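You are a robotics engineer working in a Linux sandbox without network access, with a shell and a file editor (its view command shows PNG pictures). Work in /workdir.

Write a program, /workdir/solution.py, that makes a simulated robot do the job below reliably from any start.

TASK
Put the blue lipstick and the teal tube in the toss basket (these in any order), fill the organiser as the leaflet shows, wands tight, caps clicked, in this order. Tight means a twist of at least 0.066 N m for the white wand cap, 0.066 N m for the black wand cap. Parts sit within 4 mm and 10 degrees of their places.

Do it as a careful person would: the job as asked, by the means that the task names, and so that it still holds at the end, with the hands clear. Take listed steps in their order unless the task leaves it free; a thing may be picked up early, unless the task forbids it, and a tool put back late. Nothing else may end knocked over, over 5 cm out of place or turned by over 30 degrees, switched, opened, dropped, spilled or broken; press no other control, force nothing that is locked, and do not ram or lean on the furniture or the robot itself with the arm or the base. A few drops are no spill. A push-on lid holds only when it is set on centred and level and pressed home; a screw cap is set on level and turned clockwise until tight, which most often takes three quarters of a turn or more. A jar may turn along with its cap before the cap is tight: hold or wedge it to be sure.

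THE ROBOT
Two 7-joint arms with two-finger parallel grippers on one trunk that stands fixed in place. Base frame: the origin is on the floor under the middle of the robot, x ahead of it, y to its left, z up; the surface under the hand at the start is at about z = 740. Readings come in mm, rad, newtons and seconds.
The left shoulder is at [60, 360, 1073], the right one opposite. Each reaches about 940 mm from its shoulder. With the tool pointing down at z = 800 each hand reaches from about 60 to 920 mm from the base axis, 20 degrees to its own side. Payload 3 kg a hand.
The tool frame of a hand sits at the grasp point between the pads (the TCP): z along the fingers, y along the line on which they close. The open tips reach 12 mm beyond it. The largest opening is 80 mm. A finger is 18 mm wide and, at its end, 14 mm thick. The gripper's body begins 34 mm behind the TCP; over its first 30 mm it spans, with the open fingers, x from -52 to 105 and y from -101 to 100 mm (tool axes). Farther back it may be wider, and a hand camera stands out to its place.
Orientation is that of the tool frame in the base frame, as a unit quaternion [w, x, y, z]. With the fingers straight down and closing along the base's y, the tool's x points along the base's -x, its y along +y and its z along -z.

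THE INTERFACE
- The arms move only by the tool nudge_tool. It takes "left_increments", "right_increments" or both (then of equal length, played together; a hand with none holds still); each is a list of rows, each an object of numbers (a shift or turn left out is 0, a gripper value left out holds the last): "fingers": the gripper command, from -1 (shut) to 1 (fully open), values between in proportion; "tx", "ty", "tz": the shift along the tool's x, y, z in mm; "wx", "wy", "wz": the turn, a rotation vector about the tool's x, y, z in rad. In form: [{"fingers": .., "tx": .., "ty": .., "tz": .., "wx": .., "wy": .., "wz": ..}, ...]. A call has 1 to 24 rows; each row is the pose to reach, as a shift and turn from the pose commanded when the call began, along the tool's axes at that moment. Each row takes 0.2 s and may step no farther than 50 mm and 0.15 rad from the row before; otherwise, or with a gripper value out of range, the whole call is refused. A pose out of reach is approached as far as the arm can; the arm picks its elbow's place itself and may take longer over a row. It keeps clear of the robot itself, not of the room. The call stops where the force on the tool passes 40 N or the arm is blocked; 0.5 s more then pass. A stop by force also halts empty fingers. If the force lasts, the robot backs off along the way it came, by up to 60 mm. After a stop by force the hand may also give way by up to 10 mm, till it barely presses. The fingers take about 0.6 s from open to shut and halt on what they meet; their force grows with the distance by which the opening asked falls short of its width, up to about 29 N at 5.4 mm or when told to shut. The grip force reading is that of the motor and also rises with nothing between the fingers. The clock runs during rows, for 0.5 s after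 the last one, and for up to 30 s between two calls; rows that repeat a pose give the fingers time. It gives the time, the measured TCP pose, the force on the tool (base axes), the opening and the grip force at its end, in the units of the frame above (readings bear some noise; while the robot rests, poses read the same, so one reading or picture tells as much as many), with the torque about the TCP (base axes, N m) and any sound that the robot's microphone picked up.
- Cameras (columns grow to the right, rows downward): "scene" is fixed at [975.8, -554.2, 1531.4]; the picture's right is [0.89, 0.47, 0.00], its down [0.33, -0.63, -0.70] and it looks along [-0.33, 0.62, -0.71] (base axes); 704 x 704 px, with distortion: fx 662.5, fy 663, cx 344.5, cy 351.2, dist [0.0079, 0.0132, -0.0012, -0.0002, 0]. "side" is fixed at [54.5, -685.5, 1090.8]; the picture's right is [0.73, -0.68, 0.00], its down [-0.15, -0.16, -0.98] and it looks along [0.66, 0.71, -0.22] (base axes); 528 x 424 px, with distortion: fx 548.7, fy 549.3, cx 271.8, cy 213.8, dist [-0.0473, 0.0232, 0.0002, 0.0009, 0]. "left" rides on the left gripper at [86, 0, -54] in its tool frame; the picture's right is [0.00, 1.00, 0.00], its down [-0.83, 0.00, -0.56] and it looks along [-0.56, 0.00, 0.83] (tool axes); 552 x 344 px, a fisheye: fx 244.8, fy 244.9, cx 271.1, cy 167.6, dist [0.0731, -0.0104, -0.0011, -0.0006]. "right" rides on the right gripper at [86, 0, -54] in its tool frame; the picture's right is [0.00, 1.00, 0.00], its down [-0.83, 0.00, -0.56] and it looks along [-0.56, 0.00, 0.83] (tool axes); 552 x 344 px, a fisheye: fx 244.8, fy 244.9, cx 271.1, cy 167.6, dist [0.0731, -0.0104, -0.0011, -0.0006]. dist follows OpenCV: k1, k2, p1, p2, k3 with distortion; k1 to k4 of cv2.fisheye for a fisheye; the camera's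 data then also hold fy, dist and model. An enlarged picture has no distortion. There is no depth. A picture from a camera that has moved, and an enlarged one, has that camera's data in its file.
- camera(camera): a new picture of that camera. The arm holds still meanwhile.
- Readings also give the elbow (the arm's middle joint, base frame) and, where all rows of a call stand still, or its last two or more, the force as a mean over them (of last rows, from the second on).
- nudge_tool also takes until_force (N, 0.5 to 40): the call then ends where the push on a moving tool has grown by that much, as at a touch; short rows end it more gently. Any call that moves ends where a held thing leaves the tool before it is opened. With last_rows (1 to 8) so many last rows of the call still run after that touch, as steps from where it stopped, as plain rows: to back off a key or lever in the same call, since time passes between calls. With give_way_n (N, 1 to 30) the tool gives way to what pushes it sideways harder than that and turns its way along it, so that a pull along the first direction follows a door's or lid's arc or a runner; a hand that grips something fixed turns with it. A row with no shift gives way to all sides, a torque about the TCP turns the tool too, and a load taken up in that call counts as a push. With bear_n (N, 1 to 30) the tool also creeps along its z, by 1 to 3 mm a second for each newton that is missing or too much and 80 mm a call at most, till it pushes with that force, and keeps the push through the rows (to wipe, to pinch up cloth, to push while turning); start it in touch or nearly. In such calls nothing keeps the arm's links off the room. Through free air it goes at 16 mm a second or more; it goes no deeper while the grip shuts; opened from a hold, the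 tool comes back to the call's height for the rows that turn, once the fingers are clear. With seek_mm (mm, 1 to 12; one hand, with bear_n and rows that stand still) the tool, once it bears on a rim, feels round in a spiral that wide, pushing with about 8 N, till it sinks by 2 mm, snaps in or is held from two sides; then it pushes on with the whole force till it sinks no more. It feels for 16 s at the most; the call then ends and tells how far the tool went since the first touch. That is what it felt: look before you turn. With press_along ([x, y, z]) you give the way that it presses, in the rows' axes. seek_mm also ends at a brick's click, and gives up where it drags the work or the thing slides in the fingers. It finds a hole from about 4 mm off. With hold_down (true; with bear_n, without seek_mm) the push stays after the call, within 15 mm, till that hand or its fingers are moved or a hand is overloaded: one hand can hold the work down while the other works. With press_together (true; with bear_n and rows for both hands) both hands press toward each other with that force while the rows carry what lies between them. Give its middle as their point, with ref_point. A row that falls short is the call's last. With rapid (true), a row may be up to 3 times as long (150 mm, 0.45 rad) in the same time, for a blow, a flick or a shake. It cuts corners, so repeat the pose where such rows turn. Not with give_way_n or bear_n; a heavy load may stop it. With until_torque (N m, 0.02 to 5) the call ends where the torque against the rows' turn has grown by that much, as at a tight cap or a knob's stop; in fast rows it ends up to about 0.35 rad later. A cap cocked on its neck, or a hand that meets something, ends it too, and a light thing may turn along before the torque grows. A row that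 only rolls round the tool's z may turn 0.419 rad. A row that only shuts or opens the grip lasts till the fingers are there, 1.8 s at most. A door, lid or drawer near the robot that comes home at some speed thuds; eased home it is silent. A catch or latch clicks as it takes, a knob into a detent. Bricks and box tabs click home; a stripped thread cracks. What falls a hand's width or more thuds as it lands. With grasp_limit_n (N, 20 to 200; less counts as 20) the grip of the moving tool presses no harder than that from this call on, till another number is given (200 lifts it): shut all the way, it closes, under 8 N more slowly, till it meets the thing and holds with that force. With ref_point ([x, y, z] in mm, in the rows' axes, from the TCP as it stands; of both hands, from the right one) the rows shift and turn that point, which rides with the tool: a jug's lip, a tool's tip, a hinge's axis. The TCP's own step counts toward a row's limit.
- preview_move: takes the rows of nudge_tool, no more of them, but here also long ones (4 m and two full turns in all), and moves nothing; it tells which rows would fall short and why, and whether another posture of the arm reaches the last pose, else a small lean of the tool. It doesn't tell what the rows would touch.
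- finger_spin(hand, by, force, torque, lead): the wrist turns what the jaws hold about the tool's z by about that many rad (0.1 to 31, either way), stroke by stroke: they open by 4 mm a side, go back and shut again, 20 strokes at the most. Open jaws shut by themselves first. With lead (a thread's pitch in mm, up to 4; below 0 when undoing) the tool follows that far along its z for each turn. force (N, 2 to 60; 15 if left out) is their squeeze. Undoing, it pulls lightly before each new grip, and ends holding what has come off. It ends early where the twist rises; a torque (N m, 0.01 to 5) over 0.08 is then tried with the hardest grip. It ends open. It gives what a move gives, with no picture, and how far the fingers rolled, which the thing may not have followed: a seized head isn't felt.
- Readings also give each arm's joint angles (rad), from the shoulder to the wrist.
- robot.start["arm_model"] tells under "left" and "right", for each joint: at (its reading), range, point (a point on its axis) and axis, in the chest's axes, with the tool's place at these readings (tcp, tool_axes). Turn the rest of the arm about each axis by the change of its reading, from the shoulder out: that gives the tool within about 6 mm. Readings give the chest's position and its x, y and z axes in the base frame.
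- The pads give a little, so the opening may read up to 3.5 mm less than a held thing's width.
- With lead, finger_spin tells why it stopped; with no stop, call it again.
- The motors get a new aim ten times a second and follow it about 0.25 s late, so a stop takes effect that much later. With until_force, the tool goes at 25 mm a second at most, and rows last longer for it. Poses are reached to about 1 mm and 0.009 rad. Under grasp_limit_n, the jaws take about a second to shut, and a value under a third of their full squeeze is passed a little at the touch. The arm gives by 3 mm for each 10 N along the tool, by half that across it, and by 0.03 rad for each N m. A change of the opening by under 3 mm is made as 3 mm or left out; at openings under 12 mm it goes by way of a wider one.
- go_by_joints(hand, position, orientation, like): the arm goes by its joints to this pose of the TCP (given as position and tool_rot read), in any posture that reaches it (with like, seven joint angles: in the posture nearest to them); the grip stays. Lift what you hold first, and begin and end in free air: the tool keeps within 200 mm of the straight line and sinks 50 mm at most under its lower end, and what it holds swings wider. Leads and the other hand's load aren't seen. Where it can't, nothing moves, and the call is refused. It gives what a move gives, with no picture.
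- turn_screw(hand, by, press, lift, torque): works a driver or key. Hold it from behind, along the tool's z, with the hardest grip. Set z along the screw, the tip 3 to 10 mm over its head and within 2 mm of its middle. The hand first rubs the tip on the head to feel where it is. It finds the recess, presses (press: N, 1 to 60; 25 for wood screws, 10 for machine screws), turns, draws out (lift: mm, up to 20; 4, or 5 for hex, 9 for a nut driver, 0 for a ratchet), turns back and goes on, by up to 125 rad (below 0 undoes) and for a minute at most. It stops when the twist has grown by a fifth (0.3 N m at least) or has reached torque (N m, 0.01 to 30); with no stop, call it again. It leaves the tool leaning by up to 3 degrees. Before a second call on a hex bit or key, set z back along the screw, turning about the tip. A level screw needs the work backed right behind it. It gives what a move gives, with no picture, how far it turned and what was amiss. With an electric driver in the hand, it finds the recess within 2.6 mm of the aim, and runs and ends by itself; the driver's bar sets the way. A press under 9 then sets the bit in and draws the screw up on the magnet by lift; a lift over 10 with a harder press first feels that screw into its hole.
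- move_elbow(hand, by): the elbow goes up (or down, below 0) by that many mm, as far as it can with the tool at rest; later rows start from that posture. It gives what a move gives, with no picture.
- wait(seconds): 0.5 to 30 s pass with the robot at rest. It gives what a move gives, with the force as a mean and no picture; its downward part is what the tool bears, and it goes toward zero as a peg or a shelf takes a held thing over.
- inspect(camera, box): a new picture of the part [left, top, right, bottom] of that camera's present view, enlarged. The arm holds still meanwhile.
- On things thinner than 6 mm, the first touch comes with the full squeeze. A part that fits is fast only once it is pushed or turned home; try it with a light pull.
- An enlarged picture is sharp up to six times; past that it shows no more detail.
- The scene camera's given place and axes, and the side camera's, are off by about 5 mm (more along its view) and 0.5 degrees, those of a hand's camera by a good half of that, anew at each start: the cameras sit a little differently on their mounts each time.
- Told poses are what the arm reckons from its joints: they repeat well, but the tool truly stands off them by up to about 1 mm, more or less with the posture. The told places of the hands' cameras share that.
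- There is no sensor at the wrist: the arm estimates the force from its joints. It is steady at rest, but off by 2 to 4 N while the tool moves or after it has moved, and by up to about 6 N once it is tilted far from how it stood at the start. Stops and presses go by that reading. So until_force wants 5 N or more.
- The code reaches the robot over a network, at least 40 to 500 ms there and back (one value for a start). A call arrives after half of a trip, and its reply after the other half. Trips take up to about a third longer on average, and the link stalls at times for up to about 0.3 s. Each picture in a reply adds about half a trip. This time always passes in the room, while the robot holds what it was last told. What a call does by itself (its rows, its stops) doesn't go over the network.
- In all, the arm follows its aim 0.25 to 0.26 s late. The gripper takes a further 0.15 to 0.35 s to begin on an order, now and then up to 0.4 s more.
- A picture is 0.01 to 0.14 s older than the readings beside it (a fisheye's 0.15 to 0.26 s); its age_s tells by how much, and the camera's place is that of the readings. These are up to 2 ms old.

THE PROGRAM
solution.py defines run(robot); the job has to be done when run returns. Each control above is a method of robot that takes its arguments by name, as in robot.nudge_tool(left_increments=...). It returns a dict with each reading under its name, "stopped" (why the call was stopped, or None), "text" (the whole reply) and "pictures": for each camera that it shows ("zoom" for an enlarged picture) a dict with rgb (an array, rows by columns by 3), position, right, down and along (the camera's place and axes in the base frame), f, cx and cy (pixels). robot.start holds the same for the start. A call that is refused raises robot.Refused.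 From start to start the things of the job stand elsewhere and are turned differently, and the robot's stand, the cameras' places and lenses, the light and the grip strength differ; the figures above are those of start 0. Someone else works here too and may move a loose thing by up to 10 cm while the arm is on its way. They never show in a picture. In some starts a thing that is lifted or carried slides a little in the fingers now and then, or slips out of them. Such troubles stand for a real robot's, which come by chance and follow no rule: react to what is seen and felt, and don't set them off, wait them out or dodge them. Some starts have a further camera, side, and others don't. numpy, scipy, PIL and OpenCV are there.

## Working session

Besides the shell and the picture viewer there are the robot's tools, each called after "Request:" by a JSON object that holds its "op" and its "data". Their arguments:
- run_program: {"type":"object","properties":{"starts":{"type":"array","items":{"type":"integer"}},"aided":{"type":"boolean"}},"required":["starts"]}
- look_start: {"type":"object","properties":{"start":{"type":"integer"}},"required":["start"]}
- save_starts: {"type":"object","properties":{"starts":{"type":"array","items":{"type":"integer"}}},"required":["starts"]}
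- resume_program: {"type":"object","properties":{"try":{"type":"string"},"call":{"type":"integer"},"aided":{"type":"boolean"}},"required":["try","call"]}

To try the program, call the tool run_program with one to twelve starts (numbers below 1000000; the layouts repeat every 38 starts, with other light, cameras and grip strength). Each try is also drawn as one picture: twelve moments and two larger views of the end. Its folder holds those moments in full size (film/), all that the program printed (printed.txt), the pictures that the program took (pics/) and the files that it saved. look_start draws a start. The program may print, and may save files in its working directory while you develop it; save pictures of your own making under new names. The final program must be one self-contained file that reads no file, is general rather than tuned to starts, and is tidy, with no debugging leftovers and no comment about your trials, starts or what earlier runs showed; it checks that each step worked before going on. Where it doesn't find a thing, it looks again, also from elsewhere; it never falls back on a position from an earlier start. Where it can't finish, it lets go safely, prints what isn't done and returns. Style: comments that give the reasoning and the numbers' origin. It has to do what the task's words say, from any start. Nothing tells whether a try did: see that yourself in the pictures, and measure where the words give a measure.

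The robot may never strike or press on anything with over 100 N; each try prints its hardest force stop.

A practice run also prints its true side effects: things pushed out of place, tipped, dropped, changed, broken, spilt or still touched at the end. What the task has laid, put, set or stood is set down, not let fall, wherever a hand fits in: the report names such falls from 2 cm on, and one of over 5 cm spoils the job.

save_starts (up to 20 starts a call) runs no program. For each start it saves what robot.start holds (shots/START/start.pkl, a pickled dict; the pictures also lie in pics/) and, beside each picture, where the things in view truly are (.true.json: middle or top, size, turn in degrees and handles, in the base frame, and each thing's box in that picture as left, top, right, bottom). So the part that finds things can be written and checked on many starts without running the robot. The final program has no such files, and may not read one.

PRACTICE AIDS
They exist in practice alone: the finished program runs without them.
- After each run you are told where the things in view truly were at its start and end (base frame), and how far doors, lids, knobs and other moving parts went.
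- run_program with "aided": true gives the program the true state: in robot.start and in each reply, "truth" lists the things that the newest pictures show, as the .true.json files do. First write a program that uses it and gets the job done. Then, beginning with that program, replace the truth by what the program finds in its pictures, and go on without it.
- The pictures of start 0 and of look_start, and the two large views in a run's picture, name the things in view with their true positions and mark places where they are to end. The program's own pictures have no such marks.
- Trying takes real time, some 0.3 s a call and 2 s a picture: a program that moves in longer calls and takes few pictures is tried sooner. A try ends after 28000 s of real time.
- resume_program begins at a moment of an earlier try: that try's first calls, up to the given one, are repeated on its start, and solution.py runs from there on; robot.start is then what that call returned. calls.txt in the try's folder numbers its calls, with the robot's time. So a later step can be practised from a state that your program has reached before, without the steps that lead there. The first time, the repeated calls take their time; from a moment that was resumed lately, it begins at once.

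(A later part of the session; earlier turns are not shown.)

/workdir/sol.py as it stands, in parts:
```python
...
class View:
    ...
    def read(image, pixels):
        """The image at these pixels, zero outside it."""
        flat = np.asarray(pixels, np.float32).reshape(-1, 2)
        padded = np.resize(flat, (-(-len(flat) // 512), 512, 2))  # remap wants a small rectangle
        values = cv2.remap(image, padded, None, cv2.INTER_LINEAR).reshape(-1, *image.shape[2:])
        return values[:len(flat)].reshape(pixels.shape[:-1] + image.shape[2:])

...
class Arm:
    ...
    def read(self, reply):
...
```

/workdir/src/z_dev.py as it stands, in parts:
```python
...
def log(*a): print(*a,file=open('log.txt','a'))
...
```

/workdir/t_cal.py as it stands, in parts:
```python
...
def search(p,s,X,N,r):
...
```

Request:
{"op": "run_program", "data": {"starts": [4,1,2,3,6,9], "aided": true}}

```text
start 4: the program ran to its end; ended at 1379 s after 842 calls; force stops 0; side effects: none; picture: runs/017_start4/film.png
truly, at the start (base frame, mm): blue lipstick middle [430.0, 259.0, 770.0], turned 55.0 degrees; toss basket top [549.0, -241.0, 742.0], turned -140.0 degrees; teal tube middle [696.0, 194.0, 781.0], turned -67.0 degrees; marble organiser middle [668.0, 19.0, 755.0], turned -94.0 degrees; gold satin lipstick middle [606.0, 394.0, 774.0], turned 158.0 degrees; black satin lipstick middle [528.0, 71.0, 774.0], turned -22.0 degrees; red satin lipstick middle [736.0, -141.0, 774.0], turned -75.0 degrees; green satin lipstick middle [690.0, 298.0, 778.0], turned -96.0 degrees; pink lip cream middle [560.0, -80.0, 773.0], turned -161.0 degrees; orange lip cream middle [691.0, -148.0, 789.0], turned -123.0 degrees; purple lip cream middle [786.0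, -212.0, 773.0], turned 89.0 degrees; brown lip cream middle [715.0, -198.0, 789.0], turned -96.0 degrees; gold lipstick cap middle [808.0, 393.0, 762.0], turned -176.0 degrees; black lipstick cap middle [804.0, 7.0, 762.0], turned 45.0 degrees; red lipstick cap middle [775.0, 295.0, 762.0], turned -77.0 degrees; white wand cap middle [791.0, -87.0, 795.0], turned -82.0 degrees
truly, at the end (base frame, mm): blue lipstick middle [530.0, -256.0, 772.0], turned 34.0 degrees; toss basket top [549.0, -241.0, 742.0], turned -140.0 degrees; teal tube middle [568.0, -226.0, 783.0], turned 180.0 degrees; marble organiser middle [668.0, 19.0, 755.0], turned -94.0 degrees; gold satin lipstick middle [653.0, 80.0, 784.0], turned 38.0 degrees; black satin lipstick middle [650.0, 41.0, 784.0], turned 59.0 degrees; red satin lipstick middle [647.0, 1.0, 784.0], turned -114.0 degrees; green satin lipstick middle [644.0, -39.0, 788.0], turned -56.0 degrees; pink lip cream middle [699.0, 77.0, 783.0], turned 175.0 degrees; orange lip cream middle [696.0, 36.0, 799.0], turned 176.0 degrees; purple lip cream middle [693.0, -3.0, 783.0], turned 85.0 degrees; brown lip cream middle [690.0, -43.0, 799.0], turned -94.0 degrees; gold lipstick cap middle [653.0, 80.0, 804.0], turned 124.0 degrees; black lipstick cap middle [804.0, 7.0, 762.0], turned 45.0 degrees; red lipstick cap middle [775.0, 295.0, 762.0], turned -77.0 degrees; white wand cap middle [699.0, 77.0, 805.0], turned 85.0 degrees
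the jaws shut to 0 mm on the black cap; looking again
the jaws shut to 0 mm on the black cap; looking again
the jaws shut to 0 mm on the black cap; looking again
EXC Trouble('the black cap does not get to its place')
done 13/15 calls 842 real 1199 cpu 95

start 1: the program ran to its end; ended at 450 s after 230 calls; force stops 0; side effects: none; picture: runs/017_start1/film.png
truly, at the start (base frame, mm): blue lipstick middle [516.0, 348.0, 770.0], turned -84.0 degrees; toss basket top [658.0, -265.0, 742.0], turned -90.0 degrees; teal tube middle [809.0, 383.0, 781.0], turned -62.0 degrees; marble organiser middle [736.0, 65.0, 755.0], turned -25.0 degrees; gold satin lipstick middle [639.0, 251.0, 774.0], turned 10.0 degrees; black satin lipstick middle [531.0, 183.0, 774.0], turned 88.0 degrees; red satin lipstick middle [881.0, 373.0, 774.0], turned 165.0 degrees; green satin lipstick middle [659.0, 211.0, 778.0], turned -165.0 degrees; pink lip cream middle [556.0, 17.0, 773.0], turned 126.0 degrees; orange lip cream middle [571.0, -83.0, 789.0], turned -117.0 degrees; purple lip cream middle [580.0, -195.0, 773.0], turned 110.0 degrees; brown lip cream middle [713.0, -132.0, 789.0], turned -85.0 degrees; gold lipstick cap middle [601.0, 104.0, 762.0], turned 141.0 degrees; black lipstick cap middle [487.0, 37.0, 762.0], turned -121.0 degrees; red lipstick cap middle [744.0, 256.0, 762.0], turned -87.0 degrees; white wand cap middle [779.0, -93.0, 795.0], turned -91.0 degrees
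truly, at the end (base frame, mm): blue lipstick middle [659.0, -285.0, 772.0], turned 136.0 degrees; toss basket top [658.0, -265.0, 742.0], turned -90.0 degrees; teal tube middle [657.0, -241.0, 783.0], turned -70.0 degrees; marble organiser middle [736.0, 65.0, 755.0], turned -25.0 degrees; gold satin lipstick middle [639.0, 251.0, 774.0], turned 10.0 degrees; black satin lipstick middle [531.0, 183.0, 774.0], turned 88.0 degrees; red satin lipstick middle [881.0, 373.0, 774.0], turned 165.0 degrees; green satin lipstick middle [659.0, 211.0, 778.0], turned -165.0 degrees; pink lip cream middle [693.0, 114.0, 783.0], turned 154.0 degrees; orange lip cream middle [515.0, -128.0, 749.0], turned 108.0 degrees; purple lip cream middle [580.0, -195.0, 773.0], turned 110.0 degrees; brown lip cream middle [713.0, -132.0, 789.0], turned -85.0 degrees; gold lipstick cap middle [601.0, 104.0, 762.0], turned 141.0 degrees; black lipstick cap middle [487.0, 37.0, 762.0], turned -121.0 degrees; red lipstick cap middle [744.0, 256.0, 762.0], turned -87.0 degrees; white wand cap middle [779.0, -93.0, 795.0], turned -91.0 degrees
a move was stopped: stopped in row 4 (left hand): the held thing left the tool; the commanded pose is now the measured one; looking again
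the orange lip cream was not found; looking again
EXC Refused('1.125 is not a number from -1 to 1')
done 3/15 calls 229 real 345 cpu 27

start 2: the program ran to its end; ended at 268 s after 140 calls; force stops 0; side effects: toss stick is still touched; picture: runs/017_start2/film.png
truly, at the start (base frame, mm): blue lipstick middle [800.0, 269.0, 770.0], turned -20.0 degrees; toss basket top [708.0, -265.0, 742.0], turned -90.0 degrees; teal tube middle [680.0, 390.0, 781.0], turned -63.0 degrees; marble organiser middle [571.0, 50.0, 755.0], turned 146.0 degrees; gold satin lipstick middle [603.0, 271.0, 774.0], turned -137.0 degrees; black satin lipstick middle [739.0, 245.0, 774.0], turned 166.0 degrees; red satin lipstick middle [629.0, 363.0, 774.0], turned 152.0 degrees; green satin lipstick middle [949.0, 309.0, 778.0], turned -176.0 degrees; pink lip cream middle [766.0, 193.0, 773.0], turned -151.0 degrees; orange lip cream middle [822.0, -84.0, 789.0], turned -64.0 degrees; purple lip cream middle [728.0, 295.0, 773.0], turned 144.0 degrees; brown lip cream middle [816.0, -148.0, 789.0], turned -49.0 degrees; gold lipstick cap middle [858.0, 212.0, 762.0], turned -53.0 degrees; black lipstick cap middle [708.0, -76.0, 762.0], turned 54.0 degrees; red lipstick cap middle [816.0, 341.0, 762.0], turned -33.0 degrees; white wand cap middle [766.0, 16.0, 795.0], turned -82.0 degrees
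truly, at the end (base frame, mm): blue lipstick middle [391.0, -19.0, 775.0], turned -116.0 degrees; toss basket top [708.0, -265.0, 742.0], turned -90.0 degrees; teal tube middle [680.0, 390.0, 781.0], turned -63.0 degrees; marble organiser middle [571.0, 50.0, 755.0], turned 146.0 degrees; gold satin lipstick middle [603.0, 271.0, 774.0], turned -137.0 degrees; black satin lipstick middle [739.0, 245.0, 774.0], turned 166.0 degrees; red satin lipstick middle [629.0, 363.0, 774.0], turned 152.0 degrees; green satin lipstick middle [949.0, 309.0, 778.0], turned -176.0 degrees; pink lip cream middle [766.0, 193.0, 773.0], turned -151.0 degrees; orange lip cream middle [822.0, -84.0, 789.0], turned -64.0 degrees; purple lip cream middle [728.0, 295.0, 773.0], turned 144.0 degrees; brown lip cream middle [816.0, -148.0, 789.0], turned -49.0 degrees; gold lipstick cap middle [858.0, 212.0, 762.0], turned -53.0 degrees; black lipstick cap middle [708.0, -76.0, 762.0], turned 54.0 degrees; red lipstick cap middle [816.0, 341.0, 762.0], turned -33.0 degrees; white wand cap middle [766.0, 16.0, 795.0], turned -82.0 degrees
the blue lipstick stays 3 mm above its place; looking again
EXC Trouble('the blue lipstick stays 4 mm above its place')
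done 0/15 calls 140 real 218 cpu 19

start 3: the program ran to its end; ended at 434 s after 270 calls; force stops 0; side effects: none; picture: runs/017_start3/film.png
truly, at the start (base frame, mm): blue lipstick middle [433.0, -22.0, 770.0], turned 109.0 degrees; toss basket top [608.0, -315.0, 742.0], turned -90.0 degrees; teal tube middle [725.0, 251.0, 781.0], turned -53.0 degrees; marble organiser middle [601.0, -49.0, 755.0], turned -179.0 degrees; gold satin lipstick middle [544.0, 355.0, 774.0], turned -108.0 degrees; black satin lipstick middle [747.0, -19.0, 774.0], turned -163.0 degrees; red satin lipstick middle [544.0, 81.0, 774.0], turned 151.0 degrees; green satin lipstick middle [677.0, 97.0, 778.0], turned -68.0 degrees; pink lip cream middle [483.0, 33.0, 773.0], turned -35.0 degrees; orange lip cream middle [652.0, -134.0, 789.0], turned -76.0 degrees; purple lip cream middle [686.0, -291.0, 773.0], turned -23.0 degrees; brown lip cream middle [594.0, -183.0, 789.0], turned -90.0 degrees; gold lipstick cap middle [441.0, 189.0, 762.0], turned -174.0 degrees; black lipstick cap middle [481.0, -119.0, 762.0], turned -115.0 degrees; red lipstick cap middle [529.0, 165.0, 762.0], turned 154.0 degrees; white wand cap middle [700.0, -193.0, 795.0], turned -93.0 degrees
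truly, at the end (base frame, mm): blue lipstick middle [609.0, -338.0, 772.0], turned 59.0 degrees; toss basket top [608.0, -315.0, 742.0], turned -90.0 degrees; teal tube middle [608.0, -290.0, 783.0], turned -130.0 degrees; marble organiser middle [601.0, -49.0, 755.0], turned -179.0 degrees; gold satin lipstick middle [544.0, 355.0, 774.0], turned -108.0 degrees; black satin lipstick middle [747.0, -19.0, 774.0], turned -163.0 degrees; red satin lipstick middle [544.0, 81.0, 774.0], turned 151.0 degrees; green satin lipstick middle [677.0, 97.0, 778.0], turned -68.0 degrees; pink lip cream middle [661.0, -74.0, 783.0], turned -89.0 degrees; orange lip cream middle [623.0, -76.0, 799.0], turned -89.0 degrees; purple lip cream middle [686.0, -291.0, 773.0], turned -23.0 degrees; brown lip cream middle [594.0, -183.0, 789.0], turned -90.0 degrees; gold lipstick cap middle [441.0, 189.0, 762.0], turned -174.0 degrees; black lipstick cap middle [481.0, -119.0, 762.0], turned -115.0 degrees; red lipstick cap middle [529.0, 165.0, 762.0], turned 154.0 degrees; white wand cap middle [700.0, -193.0, 795.0], turned -93.0 degrees
the orange lip cream stays 20 mm above its place; looking again
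the orange lip cream was not found; looking again
EXC Refused('1.1225 is not a number from -1 to 1')
done 3/15 calls 269 real 353 cpu 28

start 6: the program ran to its end; ended at 1168 s after 732 calls; force stops 0; side effects: none; picture: runs/017_start6/film.png
truly, at the start (base frame, mm): blue lipstick middle [552.0, 61.0, 770.0], turned 39.0 degrees; toss basket top [608.0, -215.0, 742.0], turned -90.0 degrees; teal tube middle [580.0, 274.0, 781.0], turned -58.0 degrees; marble organiser middle [684.0, 99.0, 755.0], turned 7.0 degrees; gold satin lipstick middle [723.0, 318.0, 774.0], turned -62.0 degrees; black satin lipstick middle [598.0, 189.0, 774.0], turned -100.0 degrees; red satin lipstick middle [481.0, 52.0, 774.0], turned 59.0 degrees; green satin lipstick middle [678.0, 238.0, 778.0], turned -59.0 degrees; pink lip cream middle [478.0, 143.0, 773.0], turned 18.0 degrees; orange lip cream middle [560.0, -55.0, 789.0], turned -97.0 degrees; purple lip cream middle [522.0, -167.0, 773.0], turned 41.0 degrees; brown lip cream middle [667.0, 10.0, 789.0], turned -101.0 degrees; gold lipstick cap middle [845.0, 382.0, 762.0], turned -85.0 degrees; black lipstick cap middle [802.0, 467.0, 762.0], turned 12.0 degrees; red lipstick cap middle [565.0, 374.0, 762.0], turned 124.0 degrees; white wand cap middle [720.0, -57.0, 795.0], turned -93.0 degrees
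truly, at the end (base frame, mm): blue lipstick middle [608.0, -238.0, 772.0], turned -1.0 degrees; toss basket top [608.0, -215.0, 742.0], turned -90.0 degrees; teal tube middle [608.0, -190.0, 783.0], turned -50.0 degrees; marble organiser middle [684.0, 99.0, 755.0], turned 7.0 degrees; gold satin lipstick middle [627.0, 72.0, 784.0], turned -93.0 degrees; black satin lipstick middle [666.0, 77.0, 784.0], turned 20.0 degrees; red satin lipstick middle [707.0, 82.0, 784.0], turned 80.0 degrees; green satin lipstick middle [747.0, 87.0, 788.0], turned -58.0 degrees; pink lip cream middle [622.0, 117.0, 783.0], turned 6.0 degrees; orange lip cream middle [661.0, 121.0, 799.0], turned -83.0 degrees; purple lip cream middle [701.0, 127.0, 783.0], turned -173.0 degrees; brown lip cream middle [741.0, 133.0, 799.0], turned 7.0 degrees; gold lipstick cap middle [627.0, 72.0, 804.0], turned 5.0 degrees; black lipstick cap middle [666.0, 77.0, 804.0], turned -78.0 degrees; red lipstick cap middle [707.0, 82.0, 804.0], turned 124.0 degrees; white wand cap middle [622.0, 117.0, 805.0], turned 7.0 degrees
done 15/15 calls 732 real 1129 cpu 61

start 9: the program ran to its end; ended at 1639 s after 891 calls; force stops 1, the hardest at 40 N; side effects: none; picture: runs/017_start9/film.png
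truly, at the start (base frame, mm): blue lipstick middle [577.0, 231.0, 770.0], turned 176.0 degrees; toss basket top [608.0, -265.0, 742.0], turned -90.0 degrees; teal tube middle [734.0, 360.0, 781.0], turned -95.0 degrees; marble organiser middle [685.0, 61.0, 755.0], turned -83.0 degrees; gold satin lipstick middle [752.0, 424.0, 774.0], turned -81.0 degrees; black satin lipstick middle [692.0, 191.0, 774.0], turned -24.0 degrees; red satin lipstick middle [625.0, 282.0, 774.0], turned 160.0 degrees; green satin lipstick middle [501.0, 128.0, 778.0], turned 51.0 degrees; pink lip cream middle [776.0, -162.0, 773.0], turned -132.0 degrees; orange lip cream middle [701.0, -63.0, 789.0], turned -77.0 degrees; purple lip cream middle [768.0, -110.0, 773.0], turned 66.0 degrees; brown lip cream middle [536.0, -46.0, 789.0], turned -103.0 degrees; gold lipstick cap middle [589.0, 93.0, 762.0], turned -119.0 degrees; black lipstick cap middle [531.0, 323.0, 762.0], turned -79.0 degrees; red lipstick cap middle [576.0, 153.0, 762.0], turned -163.0 degrees; white wand cap middle [713.0, -122.0, 795.0], turned -89.0 degrees
truly, at the end (base frame, mm): blue lipstick middle [608.0, -287.0, 772.0], turned -164.0 degrees; toss basket top [608.0, -265.0, 742.0], turned -90.0 degrees; teal tube middle [608.0, -240.0, 783.0], turned -30.0 degrees; marble organiser middle [685.0, 61.0, 755.0], turned -83.0 degrees; gold satin lipstick middle [657.0, 119.0, 784.0], turned 170.0 degrees; black satin lipstick middle [664.0, 78.0, 784.0], turned 85.0 degrees; red satin lipstick middle [666.0, 40.0, 784.0], turned -111.0 degrees; green satin lipstick middle [671.0, -1.0, 788.0], turned -19.0 degrees; pink lip cream middle [704.0, 123.0, 783.0], turned -174.0 degrees; orange lip cream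 middle [709.0, 84.0, 799.0], turned -84.0 degrees; purple lip cream middle [713.0, 45.0, 783.0], turned -175.0 degrees; brown lip cream middle [718.0, 5.0, 799.0], turned -84.0 degrees; gold lipstick cap middle [657.0, 119.0, 804.0], turned -88.0 degrees; black lipstick cap middle [664.0, 78.0, 804.0], turned -72.0 degrees; red lipstick cap middle [666.0, 40.0, 804.0], turned 76.0 degrees; white wand cap middle [704.0, 123.0, 805.0], turned 96.0 degrees
the brown lip cream stays 13 mm above its place; looking again
done 15/15 calls 891 real 1484 cpu 79
```

```bash
cd /workdir; cat > lg.py <<'EOF'
import sys,re
# lg.py run from to [all]
L=open('/workdir/runs/%s/log.txt'%sys.argv[1]).read().split('\n'); a,b=int(sys.argv[2]),int(sys.argv[3]); n=0
for l in L:
    m=re.search(r'#(\d+)',l)
    if m: n=int(m.group(1))
    if a<=n<=b and (len(sys.argv)>4 or not l.startswith('      #') or 'heard' in l) and not l.startswith(('FINAL','  File','    ~','    ^')):
        print(re.sub(r'\s+',' ',l.replace("{'until_force': ",'uf').replace('the force on the tool changed by as much','TOUCH').replace('stopped in ',''))[:190])
EOF
for s in 4 1 2 3 6 9; do echo "--- $s"; grep -E "TROUBLE|!!|heard: [^s]" runs/017_start$s/log.txt | cut -c1-170 | head -24; done
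```

```text
--- 4
  TROUBLE #675 the jaws shut to 0 mm on the black cap
  TROUBLE #736 the jaws shut to 0 mm on the black cap
  TROUBLE #796 the jaws shut to 0 mm on the black cap
  TROUBLE #842 the black cap does not get to its place
--- 1
  TROUBLE #182 a move was stopped: stopped in row 4 (left hand): the held thing left the tool; the commanded pose is now the measured one
  TROUBLE #228 the orange lip cream was not found
--- 2
  TROUBLE #120 the blue lipstick stays 3 mm above its place
  TROUBLE #140 the blue lipstick stays 4 mm above its place
--- 3
  TROUBLE #223 the orange lip cream stays 20 mm above its place
  TROUBLE #268 the orange lip cream was not found
--- 6
--- 9
  TROUBLE #317 the brown lip cream stays 13 mm above its place
```

```bash
cd /workdir && python lg.py 017_start1 168 186 a; echo; python lg.py 017_start2 70 122 a | head -60
```

```text
 #168 r 19 rows [569.9, -82.3, 890.3] y60 F [-0.2, -0.6, 1.1] M 0.11 gap 20.0 
 #171 examine orange lip cream q 0.83 shift [ 1.2 -0.8 0. ] lean 0.0 err [ 0.7 -0.2 -0. ] dyaw -1 ttilt 0 like 0.41
 route to organiser left [571.7 -83.2 830. ] yaw -118 tilt -0 cost 0.3
 #172 l 3 rows f=-0.28 [331.4, 501.2, 1030.1] y-0 F [-1.0, 0.2, 1.7] M 0.06 gap 28.4 
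 #173 r 19 rows [331.6, -500.1, 1029.9] y0 F [0.8, 0.8, 0.4] M -0.15 gap 20.0 
 #174 l 24 rows [571.5, -83.4, 864.6] y-118 F [-0.6, 2.0, 0.8] M -0.25 gap 28.4 
 #176 examine orange lip cream q 0.79 shift [-0.6 -0.6 0. ] lean 0.0 err [ 0.1 -0.8 -0. ] dyaw 1 ttilt 0 like 0.79
 #177 l 1 rows [571.4, -84.1, 862.1] y-116 F [-0.2, 2.6, 0.5] M 0.1 gap 28.4 
 #178 l 7 rows uf8} [570.7, -83.9, 830.4] y-116 F [0.6, 1.6, 1.2] M 0.02 gap 28.4 
 #179 l 3 rows {'grasp_limit_n': 200} f=-1.00 [570.6, -83.8, 830.4] y-116 F [0.6, 1.5, 1.3] M 0.01 gap 18.6 
 #181 l 3 rows [570.3, -84.2, 850.4] y-116 F [-1.7, 1.8, 0.3] M -0.07 gap 18.6 
 #182 l 20 rows [570.2, -83.4, 954.8] y-116 F [-1.2, 3.1, 0.6] M -0.13 gap 0.0 ['row 4 (left hand): the held thing left the tool; the comman']
 TROUBLE #182 a move was stopped: row 4 (left hand): the held thing left the tool; the commanded pose is now the measured one
 #185 l 3 rows f=-0.50 [570.1, -83.9, 955.1] y-116 F [-1.5, 2.2, 1.0] M -0.17 gap 20.0 
 #186 l 1 rows [570.0, -83.8, 959.7] y-116 F [-0.6, 2.9, 1.4] M 0.01 gap 20.0 

 #70 examine blue lipstick q 0.85 shift [0.2 0.6 0. ] lean 0.0 err [0.9 2. 0. ] dyaw -0 ttilt 0 like 0.43
 route to None left [800.9 271. 793. ] yaw 10 tilt -0 cost 0.4
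 #71 l 3 rows f=-0.26 [800.4, 270.9, 889.9] y-60 F [0.2, -1.7, 1.7] M 0.18 gap 30.0 
 #72 l 16 rows [800.9, 271.2, 824.9] y10 F [0.0, -1.0, 0.4] M 0.11 gap 30.0 
 #74 examine blue lipstick q 0.85 shift [ 0. -0.3 0. ] lean 0.0 err [0.9 1.7 0. ] dyaw 0 ttilt 0 like 0.51
 #75 l 1 rows [800.9, 270.2, 822.7] y10 F [0.1, 0.8, 1.4] M 0.2 gap 30.0 
 #76 l 6 rows uf8} [800.7, 270.9, 793.3] y10 F [1.6, -1.2, 1.8] M 0.28 gap 30.0 
 #77 l 3 rows {'grasp_limit_n': 200} f=-1.00 [800.6, 271.2, 793.0] y10 F [1.6, -1.2, 1.8] M 0.29 gap 14.4 
 #79 l 3 rows [800.7, 271.5, 812.6] y10 F [-0.1, -0.5, 0.5] M -0.09 gap 14.4 
 #80 l 21 rows [390.6, -20.2, 918.4] y-90 F [1.5, -1.3, 0.0] M 0.1 gap 14.4 
 #82 examine_load blue lipstick q 0.85 shift [-0.3 0.9 -0.4] lean 1.0 err [ 0.4 0.2 -0.1] dyaw 0 ttilt 1 like 0.65
 #82 examine_load blue lipstick q 0.85 shift [-0.3 1.5 0.5] lean 0.5 err [0.5 1.2 0.8] dyaw 0 ttilt 1 like 0.64
 #83 l 4 rows [391.1, -21.0, 802.1] y-90 F [0.6, -0.7, 1.8] M 0.17 gap 14.4 
 #84 l 5 rows uf6} [391.2, -21.1, 792.9] y-90 F [0.9, 1.5, -0.1] M 0.14 gap 14.4 ['row 5 (left hand): TOUCH']
 lower (0, 0) above -0.5 tip off [ 1. -1.3] yaw -90 tilt 1 err [ 1. 0.8 -0.5] dyaw 0 ttilt 1
 #85 l 3 rows f=-0.49 [391.3, -21.1, 792.9] y-90 F [0.9, 1.5, 0.0] M 0.13 gap 20.4 
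 #86 l 4 rows [391.0, -20.8, 828.1] y-90 F [-0.7, -0.3, 0.5] M 0.03 gap 20.4 
 #88 examine blue lipstick q 0.88 shift [ 0.3 0.5 -0. ] lean 0.0 err [ 1.4 1.1 -0. ] dyaw -0 ttilt 0 like 0.69
 #89 l 22 rows [328.7, 499.3, 1030.5] y-0 F [-0.8, -1.3, 0.8] M 0.12 gap 20.4 
 #90 r 20 rows [391.6, -20.5, 890.1] y90 F [2.2, 2.7, -0.4] M -0.09 gap 79.9 
 #92 examine blue lipstick q 0.87 shift [-2.2 -0.3 0. ] lean 0.0 err [-0.9 0.8 -0. ] dyaw -0 ttilt 0 like 0.67
 route to basket right [389.1 -21.2 793. ] yaw 90 tilt -0 cost 0.3
 #93 r 3 rows f=-0.26 [391.6, -20.6, 890.2] y90 F [2.2, 2.7, -0.4] M -0.08 gap 29.6 
 #94 r 3 rows [389.6, -21.6, 824.6] y-270 F [-0.3, 1.7, -0.5] M -0.1 gap 29.6 
 #97 examine blue lipstick q 0.85 shift [ 0.3 -0.5 0. ] lean 0.0 err [-0.6 0.4 0. ] dyaw -0 ttilt 0 like 0.67
 #98 r 1 rows [389.4, -21.3, 823.2] y-270 F [0.3, 1.2, -0.6] M -0.15 gap 29.6 
 #99 r 7 rows uf8} [390.1, -21.9, 792.5] y-270 F [-1.3, 1.0, -0.5] M -0.05 gap 29.6 
 #100 r 3 rows {'grasp_limit_n': 200} f=-1.00 [390.2, -21.8, 792.5] y90 F [-1.0, 0.6, 0.5] M -0.04 gap 14.4 
 #102 r 3 rows [389.2, -21.6, 812.3] y90 F [-1.9, 2.5, -0.6] M -0.22 gap 14.4 
 #103 r 17 rows [706.8, -288.1, 920.0] y50 F [-0.8, 3.0, -0.3] M -0.11 gap 14.1 
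 #105 examine_load blue lipstick q 0.60 shift [-1.4 0.6 -0.1] lean 0.3 err [-1.1 0.7 2.4] dyaw -0 ttilt 0 like 0.48
 #105 examine_load blue lipstick q 0.48 shift [ 8.9 10.8 -5.3] lean 9.8 err [ 5.7 7.2 -3.3] dyaw 0 ttilt 0 like 0.31
 #105 examine basket q 0.67 shift [ 0.5 0.7 -0. ] lean 0.0 err [-0.7 1.3 -2. ] dyaw -1 ttilt None 
 #106 r 3 rows [708.5, -288.4, 855.5] y50 F [-0.5, 1.4, 0.7] M -0.11 gap 14.1 
 #107 r 23 rows uf6} [708.5, -288.5, 797.4] y50 F [-0.7, 1.6, -0.8] M -0.09 gap 14.1 ['row 23 (right hand): the force on the tool changed by as mu']
 lower (0, 0) above 2.8 tip off [0.4 0.2] yaw 50 tilt 0 err [-1.4 1.3 2.8] dyaw 0 ttilt 0
 #108 r 2 rows [707.7, -288.3, 802.5] y50 F [-0.3, 2.0, -1.4] M -0.17 gap 14.1 
 #109 r 5 rows uf6} [708.2, -288.4, 797.4] y50 F [0.3, 1.1, -1.3] M -0.09 gap 14.1 ['row 5 (right hand): the force on the tool changed by as muc']
 lower (0.8, 0) above 2.8 tip off [0.1 0.3] yaw 50 tilt 0 err [-0.7 1.4 2.8] dyaw 0 ttilt 0
 #110 r 2 rows [708.1, -288.3, 802.1] y50 F [-0.8, 2.1, -2.2] M -0.24 gap 14.1 
 #111 r 5 rows uf6} [708.3, -288.3, 797.7] y50 F [-1.5, 1.0, -1.6] M -0.14 gap 14.1 ['row 5 (right hand): the force on the tool changed by as muc']
 lower (-0.8, 0) above 3.1 tip off [0.2 0.3] yaw 50 tilt 0 err [-0.6 1.4 3.1] dyaw 0 ttilt 0
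 #112 r 2 rows [708.3, -288.1, 802.1] y50 F [-0.2, 2.2, -1.9] M -0.23 gap 14.1 
 #113 r 5 rows uf6} [708.6, -288.2, 797.5] y50 F [0.3, 0.7, -0.8] M -0.09 gap 14.1 ['row 5 (right hand): the force on the tool changed by as muc']
 lower (0, 0.8) above 2.9 tip off [0.5 0.4] yaw 50 tilt 0 err [-0.3 0.5 2.9] dyaw 0 ttilt 0
 #114 r 2 rows [707.6, -289.1, 802.4] y50 F [0.6, 0.5, -1.0] M -0.11 gap 14.1 
 #115 r 5 rows uf6} [707.9, -288.8, 797.5] y50 F [-0.9, 0.7, -1.9] M -0.15 gap 14.1 ['row 4 (right hand): the force on the tool changed by as muc']
 lower (0, -0.8) above 2.9 tip off [-0.2 -0.2] yaw 50 tilt 0 err [-1. 0.9 2.9] dyaw 0 ttilt 0
 #116 r 2 rows [708.2, -288.9, 802.1] y50 F [-1.0, 0.3, -0.3] M -0.2 gap 14.1 
 #117 r 5 rows uf6} [708.3, -288.6, 797.5] y50 F [0.4, 1.6, -0.2] M -0.06 gap 14.1 ['row 4 (right hand): the force on the tool changed by as muc']
 lower (1.6, 0) above 2.9 tip off [ 0.2 -0. ] yaw 50 tilt 0 err [-0.6 1.1 2.9] dyaw 0 ttilt 0
 #118 r 2 rows [707.8, -288.6, 802.1] y50 F [-0.8, 1.3, -1.0] M -0.19 gap 14.1 
 #119 r 5 rows uf6} [707.6, -288.7, 797.3] y50 F [0.3, 1.2, -1.8] M -0.09 gap 14.1 ['row 5 (right hand): the force on the tool changed by as muc']
 lower (-1.6, 0) above 2.7 tip off [-0.5 -0.1] yaw 50 tilt 0 err [-0.3 1. 2.7] dyaw 0 ttilt 0
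 #120 r 2 rows [707.3, -288.7, 801.7] y50 F [0.4, 2.6, -1.3] M -0.21 gap 14.1 
 TROUBLE #120 the blue lipstick stays 3 mm above its place
 #122 r 14 rows [708.0, -288.8, 940.9] y50 F [-0.6, 2.2, -2.4] M -0.18 gap 14.1 
```

```bash
cd /workdir && python lg.py 017_start3 178 228 a | head -75; echo;  python lg.py 017_start4 660 676 a
```

```text
 #178 examine orange lip cream q 0.79 shift [ 0.7 -0.4 -0. ] lean 0.0 err [ 0.2 -0.4 -0. ] dyaw -2 ttilt 0 like 0.54
 #179 r 1 rows [652.8, -134.3, 861.2] y-258 F [-0.7, -0.8, 0.5] M 0.04 gap 29.4 
 #180 r 7 rows uf8} [652.2, -134.7, 829.4] y-258 F [-0.5, -0.3, 1.3] M -0.05 gap 29.4 
 #181 r 3 rows {'grasp_limit_n': 200} f=-1.00 [652.3, -134.8, 829.5] y-258 F [-0.4, -0.3, 1.5] M -0.04 gap 18.5 
 #183 r 3 rows [651.7, -134.8, 849.8] y-258 F [0.3, 0.7, 0.0] M 0.05 gap 18.5 
 #184 r 9 rows [621.3, -75.2, 954.5] y-269 F [-0.8, -0.4, 1.0] M 0.02 gap 18.5 
 #186 examine_load orange lip cream q 0.76 shift [ 0.1 0.2 -0.5] lean 0.2 err [-0.5 -0.4 -0.6] dyaw 0 ttilt 0 like 0.69
 #186 examine_load orange lip cream q 0.76 shift [ 0.1 0.1 -0.9] lean 1.0 err [-0.5 0.3 -1. ] dyaw 0 ttilt 0 like 0.69
 #186 examine organiser q 0.94 shift [0.3 0.4 0. ] lean 0.0 err [-0.4 0.2 0. ] dyaw -0 ttilt 0 
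 #187 r 3 rows [620.9, -75.6, 869.8] y-269 F [-0.4, 0.2, -0.2] M 0.09 gap 18.5 
 #190 examine_load orange lip cream q 0.73 shift [ 0.1 0.2 -0.1] lean 0.2 err [-0.2 0.3 -0.7] dyaw -0 ttilt 0 like 0.75
 #190 examine_load orange lip cream q 0.73 shift [0.1 0.2 0.1] lean 0.1 err [-0.2 0.1 -0.6] dyaw -0 ttilt 0 like 0.75
 #190 examine organiser q 0.91 shift [-0.2 -0.1 0. ] lean 0.0 err [-0.6 0.1 0. ] dyaw -0 ttilt 0 
 #191 r 2 rows [620.7, -75.8, 869.3] y-269 F [-0.2, -0.2, 0.6] M 0.02 gap 18.5 
 #192 r 2 rows uf6} [621.0, -74.7, 865.2] y-269 F [-0.4, 0.1, 1.6] M -0.15 gap 18.5 
 #193 r 1 rows uf6} [620.8, -75.8, 863.1] y-269 F [-0.8, 0.4, 1.0] M 0.05 gap 18.5 
 #194 r 1 rows uf6} [621.0, -75.9, 860.9] y-269 F [-1.3, 1.1, 1.1] M 0.25 gap 11.1 
 #195 r 1 rows uf6} [620.9, -76.0, 860.6] y-269 F [-1.2, 1.1, 1.2] M 0.24 gap 0.0 ['row 1 (right hand): the held thing left the tool; the comma']
 lower (0, 0) above 20.6 tip off [ 0.1 -0.5] yaw 91 tilt 0 err [-2. 1.1 20.6] dyaw -0 ttilt 0
 #196 r 2 rows [620.9, -76.0, 865.6] y-269 F [-1.5, 0.6, -0.7] M 0.0 gap 0.0 
 #197 r 1 rows uf6} [621.1, -74.7, 863.1] y-269 F [-0.7, -0.1, 1.5] M 0.09 gap 0.0 
 #198 r 1 rows uf6} [620.9, -74.8, 860.6] y-269 F [-0.4, 0.1, 1.5] M 0.1 gap 0.0 
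 #199 r 1 rows uf6} [620.9, -74.7, 859.7] y-269 F [-0.4, 0.4, 4.0] M 0.08 gap 0.0 
 #200 r 1 rows uf6} [621.2, -74.7, 859.7] y-269 F [-0.3, 0.1, 1.8] M 0.12 gap 0.0 ['row 1 (right hand): the force on the tool changed by as muc']
 lower (0.8, 0) above 19.7 tip off [0.2 0.8] yaw 91 tilt 0 err [-1.8 2.4 19.7] dyaw -0 ttilt 0
 #201 r 2 rows [620.5, -74.6, 865.0] y-269 F [-0.7, -1.7, 0.2] M 0.02 gap 0.0 
 #202 r 2 rows uf6} [620.7, -76.8, 862.0] y-269 F [-0.3, -1.1, 1.1] M 0.21 gap 0.0 
 #203 r 1 rows uf6} [620.7, -76.3, 859.7] y-269 F [-0.8, -0.7, 2.2] M 0.21 gap 0.0 
 #204 r 1 rows uf6} [621.3, -76.2, 859.4] y-269 F [-1.1, -1.1, 2.1] M 0.16 gap 0.0 ['row 1 (right hand): the force on the tool changed by as muc']
 lower (-0.8, 0) above 19.4 tip off [ 0.3 -0.7] yaw 91 tilt 0 err [-1.7 0.9 19.4] dyaw -0 ttilt 0
 #205 r 2 rows [621.4, -76.3, 864.5] y-269 F [-0.9, -1.0, 0.3] M 0.21 gap 0.0 
 #206 r 1 rows uf6} [619.6, -75.1, 862.4] y-269 F [-0.2, -1.7, 0.4] M 0.01 gap 0.0 
 #207 r 1 rows uf6} [619.5, -75.2, 859.9] y-269 F [-0.3, -0.6, 1.2] M 0.24 gap 0.0 
 #208 r 1 rows uf6} [620.7, -75.2, 859.8] y-269 F [-1.3, -1.8, 6.1] M 0.13 gap 0.0 
 #209 r 1 rows uf6} [619.8, -75.3, 859.7] y-269 F [-2.2, -0.9, 10.2] M 0.25 gap 0.0 
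 #210 r 1 rows uf6} [620.4, -75.2, 859.7] y-269 F [-0.9, -0.3, 1.5] M 0.06 gap 0.0 ['row 1 (right hand): the force on the tool changed by as muc']
 lower (0, 0.8) above 19.7 tip off [-0.6 0.3] yaw 91 tilt 0 err [-2.6 1.9 19.7] dyaw -0 ttilt 0
 #211 r 2 rows [619.6, -75.4, 864.6] y-269 F [-1.1, 0.0, -0.7] M 0.08 gap 0.0 
 #212 r 2 rows uf6} [621.6, -75.3, 862.3] y-269 F [-1.2, -0.1, 0.5] M 0.08 gap 0.0 
 #213 r 1 rows uf6} [621.4, -76.4, 859.7] y-269 F [-0.5, 0.8, 1.1] M -0.01 gap 0.0 
 #214 r 1 rows uf6} [621.9, -75.7, 859.7] y-269 F [-0.1, 0.4, 0.7] M -0.01 gap 0.0 ['row 1 (right hand): the force on the tool changed by as muc']
 lower (0, -0.8) above 19.7 tip off [ 0.9 -0.2] yaw 91 tilt 0 err [-1.1 1.4 19.7] dyaw -0 ttilt 0
 #215 r 2 rows [622.2, -75.7, 864.6] y-269 F [0.5, -0.3, -1.6] M 0.01 gap 0.0 
 #216 r 2 rows uf6} [620.1, -74.1, 862.5] y-269 F [-0.1, -1.1, 0.1] M 0.15 gap 0.0 
 #217 r 1 rows uf6} [620.0, -74.1, 859.7] y-269 F [-0.9, -0.3, 0.5] M 0.07 gap 0.0 
 #218 r 1 rows uf6} [621.2, -74.0, 859.7] y-269 F [-0.8, 0.0, 0.1] M 0.12 gap 0.0 ['row 1 (right hand): the force on the tool changed by as muc']
 lower (1.6, 0) above 19.7 tip off [0.4 1.5] yaw 91 tilt 0 err [-1.7 3.1 19.7] dyaw -0 ttilt 0
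 #219 r 2 rows [620.4, -73.8, 865.2] y-269 F [0.1, -0.3, -0.1] M 0.11 gap 0.0 
 #220 r 2 rows uf6} [621.5, -77.7, 862.1] y-269 F [-0.6, 0.0, 0.4] M 0.07 gap 0.0 
 #221 r 1 rows uf6} [620.3, -77.1, 859.6] y-269 F [-0.5, -1.0, 1.6] M 0.23 gap 0.0 
 #222 r 1 rows uf6} [620.8, -77.1, 859.6] y-269 F [-0.2, -0.6, 1.4] M 0.05 gap 0.0 ['row 1 (right hand): the force on the tool changed by as muc']
 lower (-1.6, 0) above 19.6 tip off [ 0. -1.6] yaw 91 tilt 0 err [-2.1 0. 19.6] dyaw -0 ttilt 0
 #223 r 2 rows [621.1, -77.1, 864.7] y-269 F [-0.2, -0.6, 0.2] M 0.14 gap 0.0 
 TROUBLE #223 the orange lip cream stays 20 mm above its place
 #225 r 3 rows f=-0.50 [621.0, -77.1, 864.6] y-269 F [-0.3, -0.6, 0.2] M 0.14 gap 20.1 
 #226 r 8 rows [620.6, -77.2, 940.1] y-269 F [-0.7, -0.9, 0.0] M 0.34 gap 20.1 
 #227 l 3 rows f=1.00 [328.3, 499.4, 1029.1] y0 F [-0.1, 0.0, -1.0] M -0.06 gap 79.9 
 #228 r 19 rows [330.6, -500.0, 1030.2] y0 F [0.5, 1.1, 0.3] M 0.04 gap 20.1 

 #660 l 4 rows [653.5, 79.7, 854.0] y-10 F [0.0, 0.9, -2.1] M -0.17 gap 25.1 
 #663 examine gold cap q 0.89 shift [ 1.1 -0.2 0. ] lean 0.0 err [1.3 0.1 0. ] dyaw 0 ttilt 0 like 0.46
== #663 t=1067 black cap
 #664 l 8 rows [762.1, 29.4, 890.3] y-30 F [1.7, 1.4, -0.5] M -0.17 gap 25.1 
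 #666 examine black cap q 0.89 shift [ 2.3 0.5 -0. ] lean 0.0 err [ 1.1 -0. -0. ] dyaw 0 ttilt 0 like 0.85
 route to black lipstick left [805.1 7. 783. ] yaw -180 tilt -20 cost 3.2
 #667 l 3 rows f=-0.26 [762.0, 29.3, 890.3] y-30 F [1.8, 1.4, -0.4] M -0.17 gap 29.2 
 #668 l 24 rows [770.5, 25.2, 890.1] y-62 F [0.6, 1.3, -2.2] M -0.05 gap 29.2 ['left hand out of reach, approached as far as the arm can: row 7 (row 7']
 #669 l 19 rows [770.7, 25.6, 890.2] y-63 F [0.5, 1.1, -2.5] M -0.12 gap 29.2 ['left hand out of reach, approached as far as the arm can: row 1 (row 1']
 #671 examine black cap q 0.89 shift [-0. -0. -0.] lean 0.0 err [ 1.1 -0.1 -0. ] dyaw 0 ttilt 0 like 0.81
 #672 l 17 rows [770.7, 25.4, 890.1] y-63 F [0.6, 1.2, -2.3] M -0.05 gap 29.2 ['left hand out of reach, approached as far as the arm can: row 1 (row 1']
 #673 l 23 rows uf8} [770.8, 25.6, 890.2] y-63 F [0.6, 1.3, -2.2] M -0.05 gap 29.2 ['left hand out of reach, approached as far as the arm can: row 1 (row 1']
 #674 l 3 rows {'grasp_limit_n': 200} f=-1.00 [770.8, 25.6, 890.2] y-64 F [0.6, 1.4, -2.5] M -0.02 gap 0.0 
 TROUBLE #675 the jaws shut to 0 mm on the black cap
```

```bash
cd /workdir && sed -n 668,669p runs/017_start4/calls.txt | cut -c1-600; grep -n "out of reach" runs/017_start*/log.txt | cut -c1-150 | awk -F: '{print $1}' | uniq -c; grep -E "^      #[0-9]+ l " runs/017_start4/log.txt | awk '$3>10' | sed -E 's/F \[.*gap/gap/' | cut -c7-90 | tail -42 | head -32
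```

```text
668 1088.2 s nudge_tool
669 1089.0 s nudge_tool
     27 runs/017_start4/log.txt
#541 l 18 rows   [571.6, 25.7, 917.7] y10 gap 14.0 
#559 l 22 rows   [332.2, 502.1, 1027.9] y-0 gap 20.0 
#591 l 18 rows   [689.3, 297.7, 890.4] y-60 gap 20.0 
#604 l 15 rows   [620.8, -39.7, 933.3] y-0 gap 18.9 
#622 l 16 rows   [808.8, 392.3, 891.4] y-30 gap 25.1 
#626 l 17 rows   [808.6, 393.5, 809.0] y50 gap 30.0 
#634 l 15 rows   [639.2, 82.7, 903.1] y-10 gap 19.2 
#668 l 24 rows   [770.5, 25.2, 890.1] y-62 gap 29.2 ['left hand out of reach, approa
#669 l 19 rows   [770.7, 25.6, 890.2] y-63 gap 29.2 ['left hand out of reach, approa
#672 l 17 rows   [770.7, 25.4, 890.1] y-63 gap 29.2 ['left hand out of reach, approa
#673 l 23 rows {'until_force': 8}  [770.8, 25.6, 890.2] y-63 gap 29.2 ['left hand ou
#680 l 15 rows   [771.2, 28.3, 945.6] y-63 gap 79.4 ['left hand out of reach, approa
#684 l 15 rows   [770.9, 29.6, 957.2] y-63 gap 79.4 ['left hand out of reach, approa
#688 l 12 rows   [771.7, 31.3, 967.8] y-63 gap 79.4 ['left hand out of reach, approa
#691 l 24 rows   [772.0, 32.2, 978.6] y-63 gap 79.4 ['left hand out of reach, approa
#692 l 22 rows   [748.4, 330.3, 1001.0] y-270 gap 79.4 
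#696 l 18 rows   [700.4, 439.8, 999.4] y0 gap 79.4 
#699 l 11 rows   [469.6, 440.8, 1000.4] y-0 gap 79.4 
#724 l 23 rows   [763.1, 29.0, 890.0] y-30 gap 79.4 
#729 l 24 rows   [771.5, 24.0, 890.2] y-62 gap 29.7 ['left hand out of reach, approa
#730 l 19 rows   [772.0, 25.0, 890.2] y-62 gap 29.7 ['left hand out of reach, approa
#733 l 17 rows   [772.0, 25.1, 890.1] y-62 gap 29.7 ['left hand out of reach, approa
#734 l 23 rows {'until_force': 8}  [770.9, 26.1, 890.4] y-62 gap 29.7 ['left hand ou
#741 l 15 rows   [771.9, 28.6, 947.4] y-62 gap 79.7 ['left hand out of reach, approa
#745 l 15 rows   [772.1, 30.3, 960.0] y-62 gap 79.7 ['left hand out of reach, approa
#748 l 12 rows   [772.8, 31.4, 971.4] y-62 gap 79.7 ['left hand out of reach, approa
#751 l 24 rows   [772.6, 32.9, 981.3] y-62 gap 79.7 ['left hand out of reach, approa
#752 l 22 rows   [748.3, 329.5, 999.8] y-270 gap 79.7 
#756 l 18 rows   [700.2, 439.4, 1000.8] y0 gap 79.7 
#759 l 11 rows   [469.3, 440.2, 1000.1] y0 gap 79.7 
#784 l 23 rows   [762.4, 28.3, 891.0] y-30 gap 79.7 
#789 l 24 rows   [771.0, 23.4, 891.2] y-62 gap 30.0 ['left hand out of reach, approa
```

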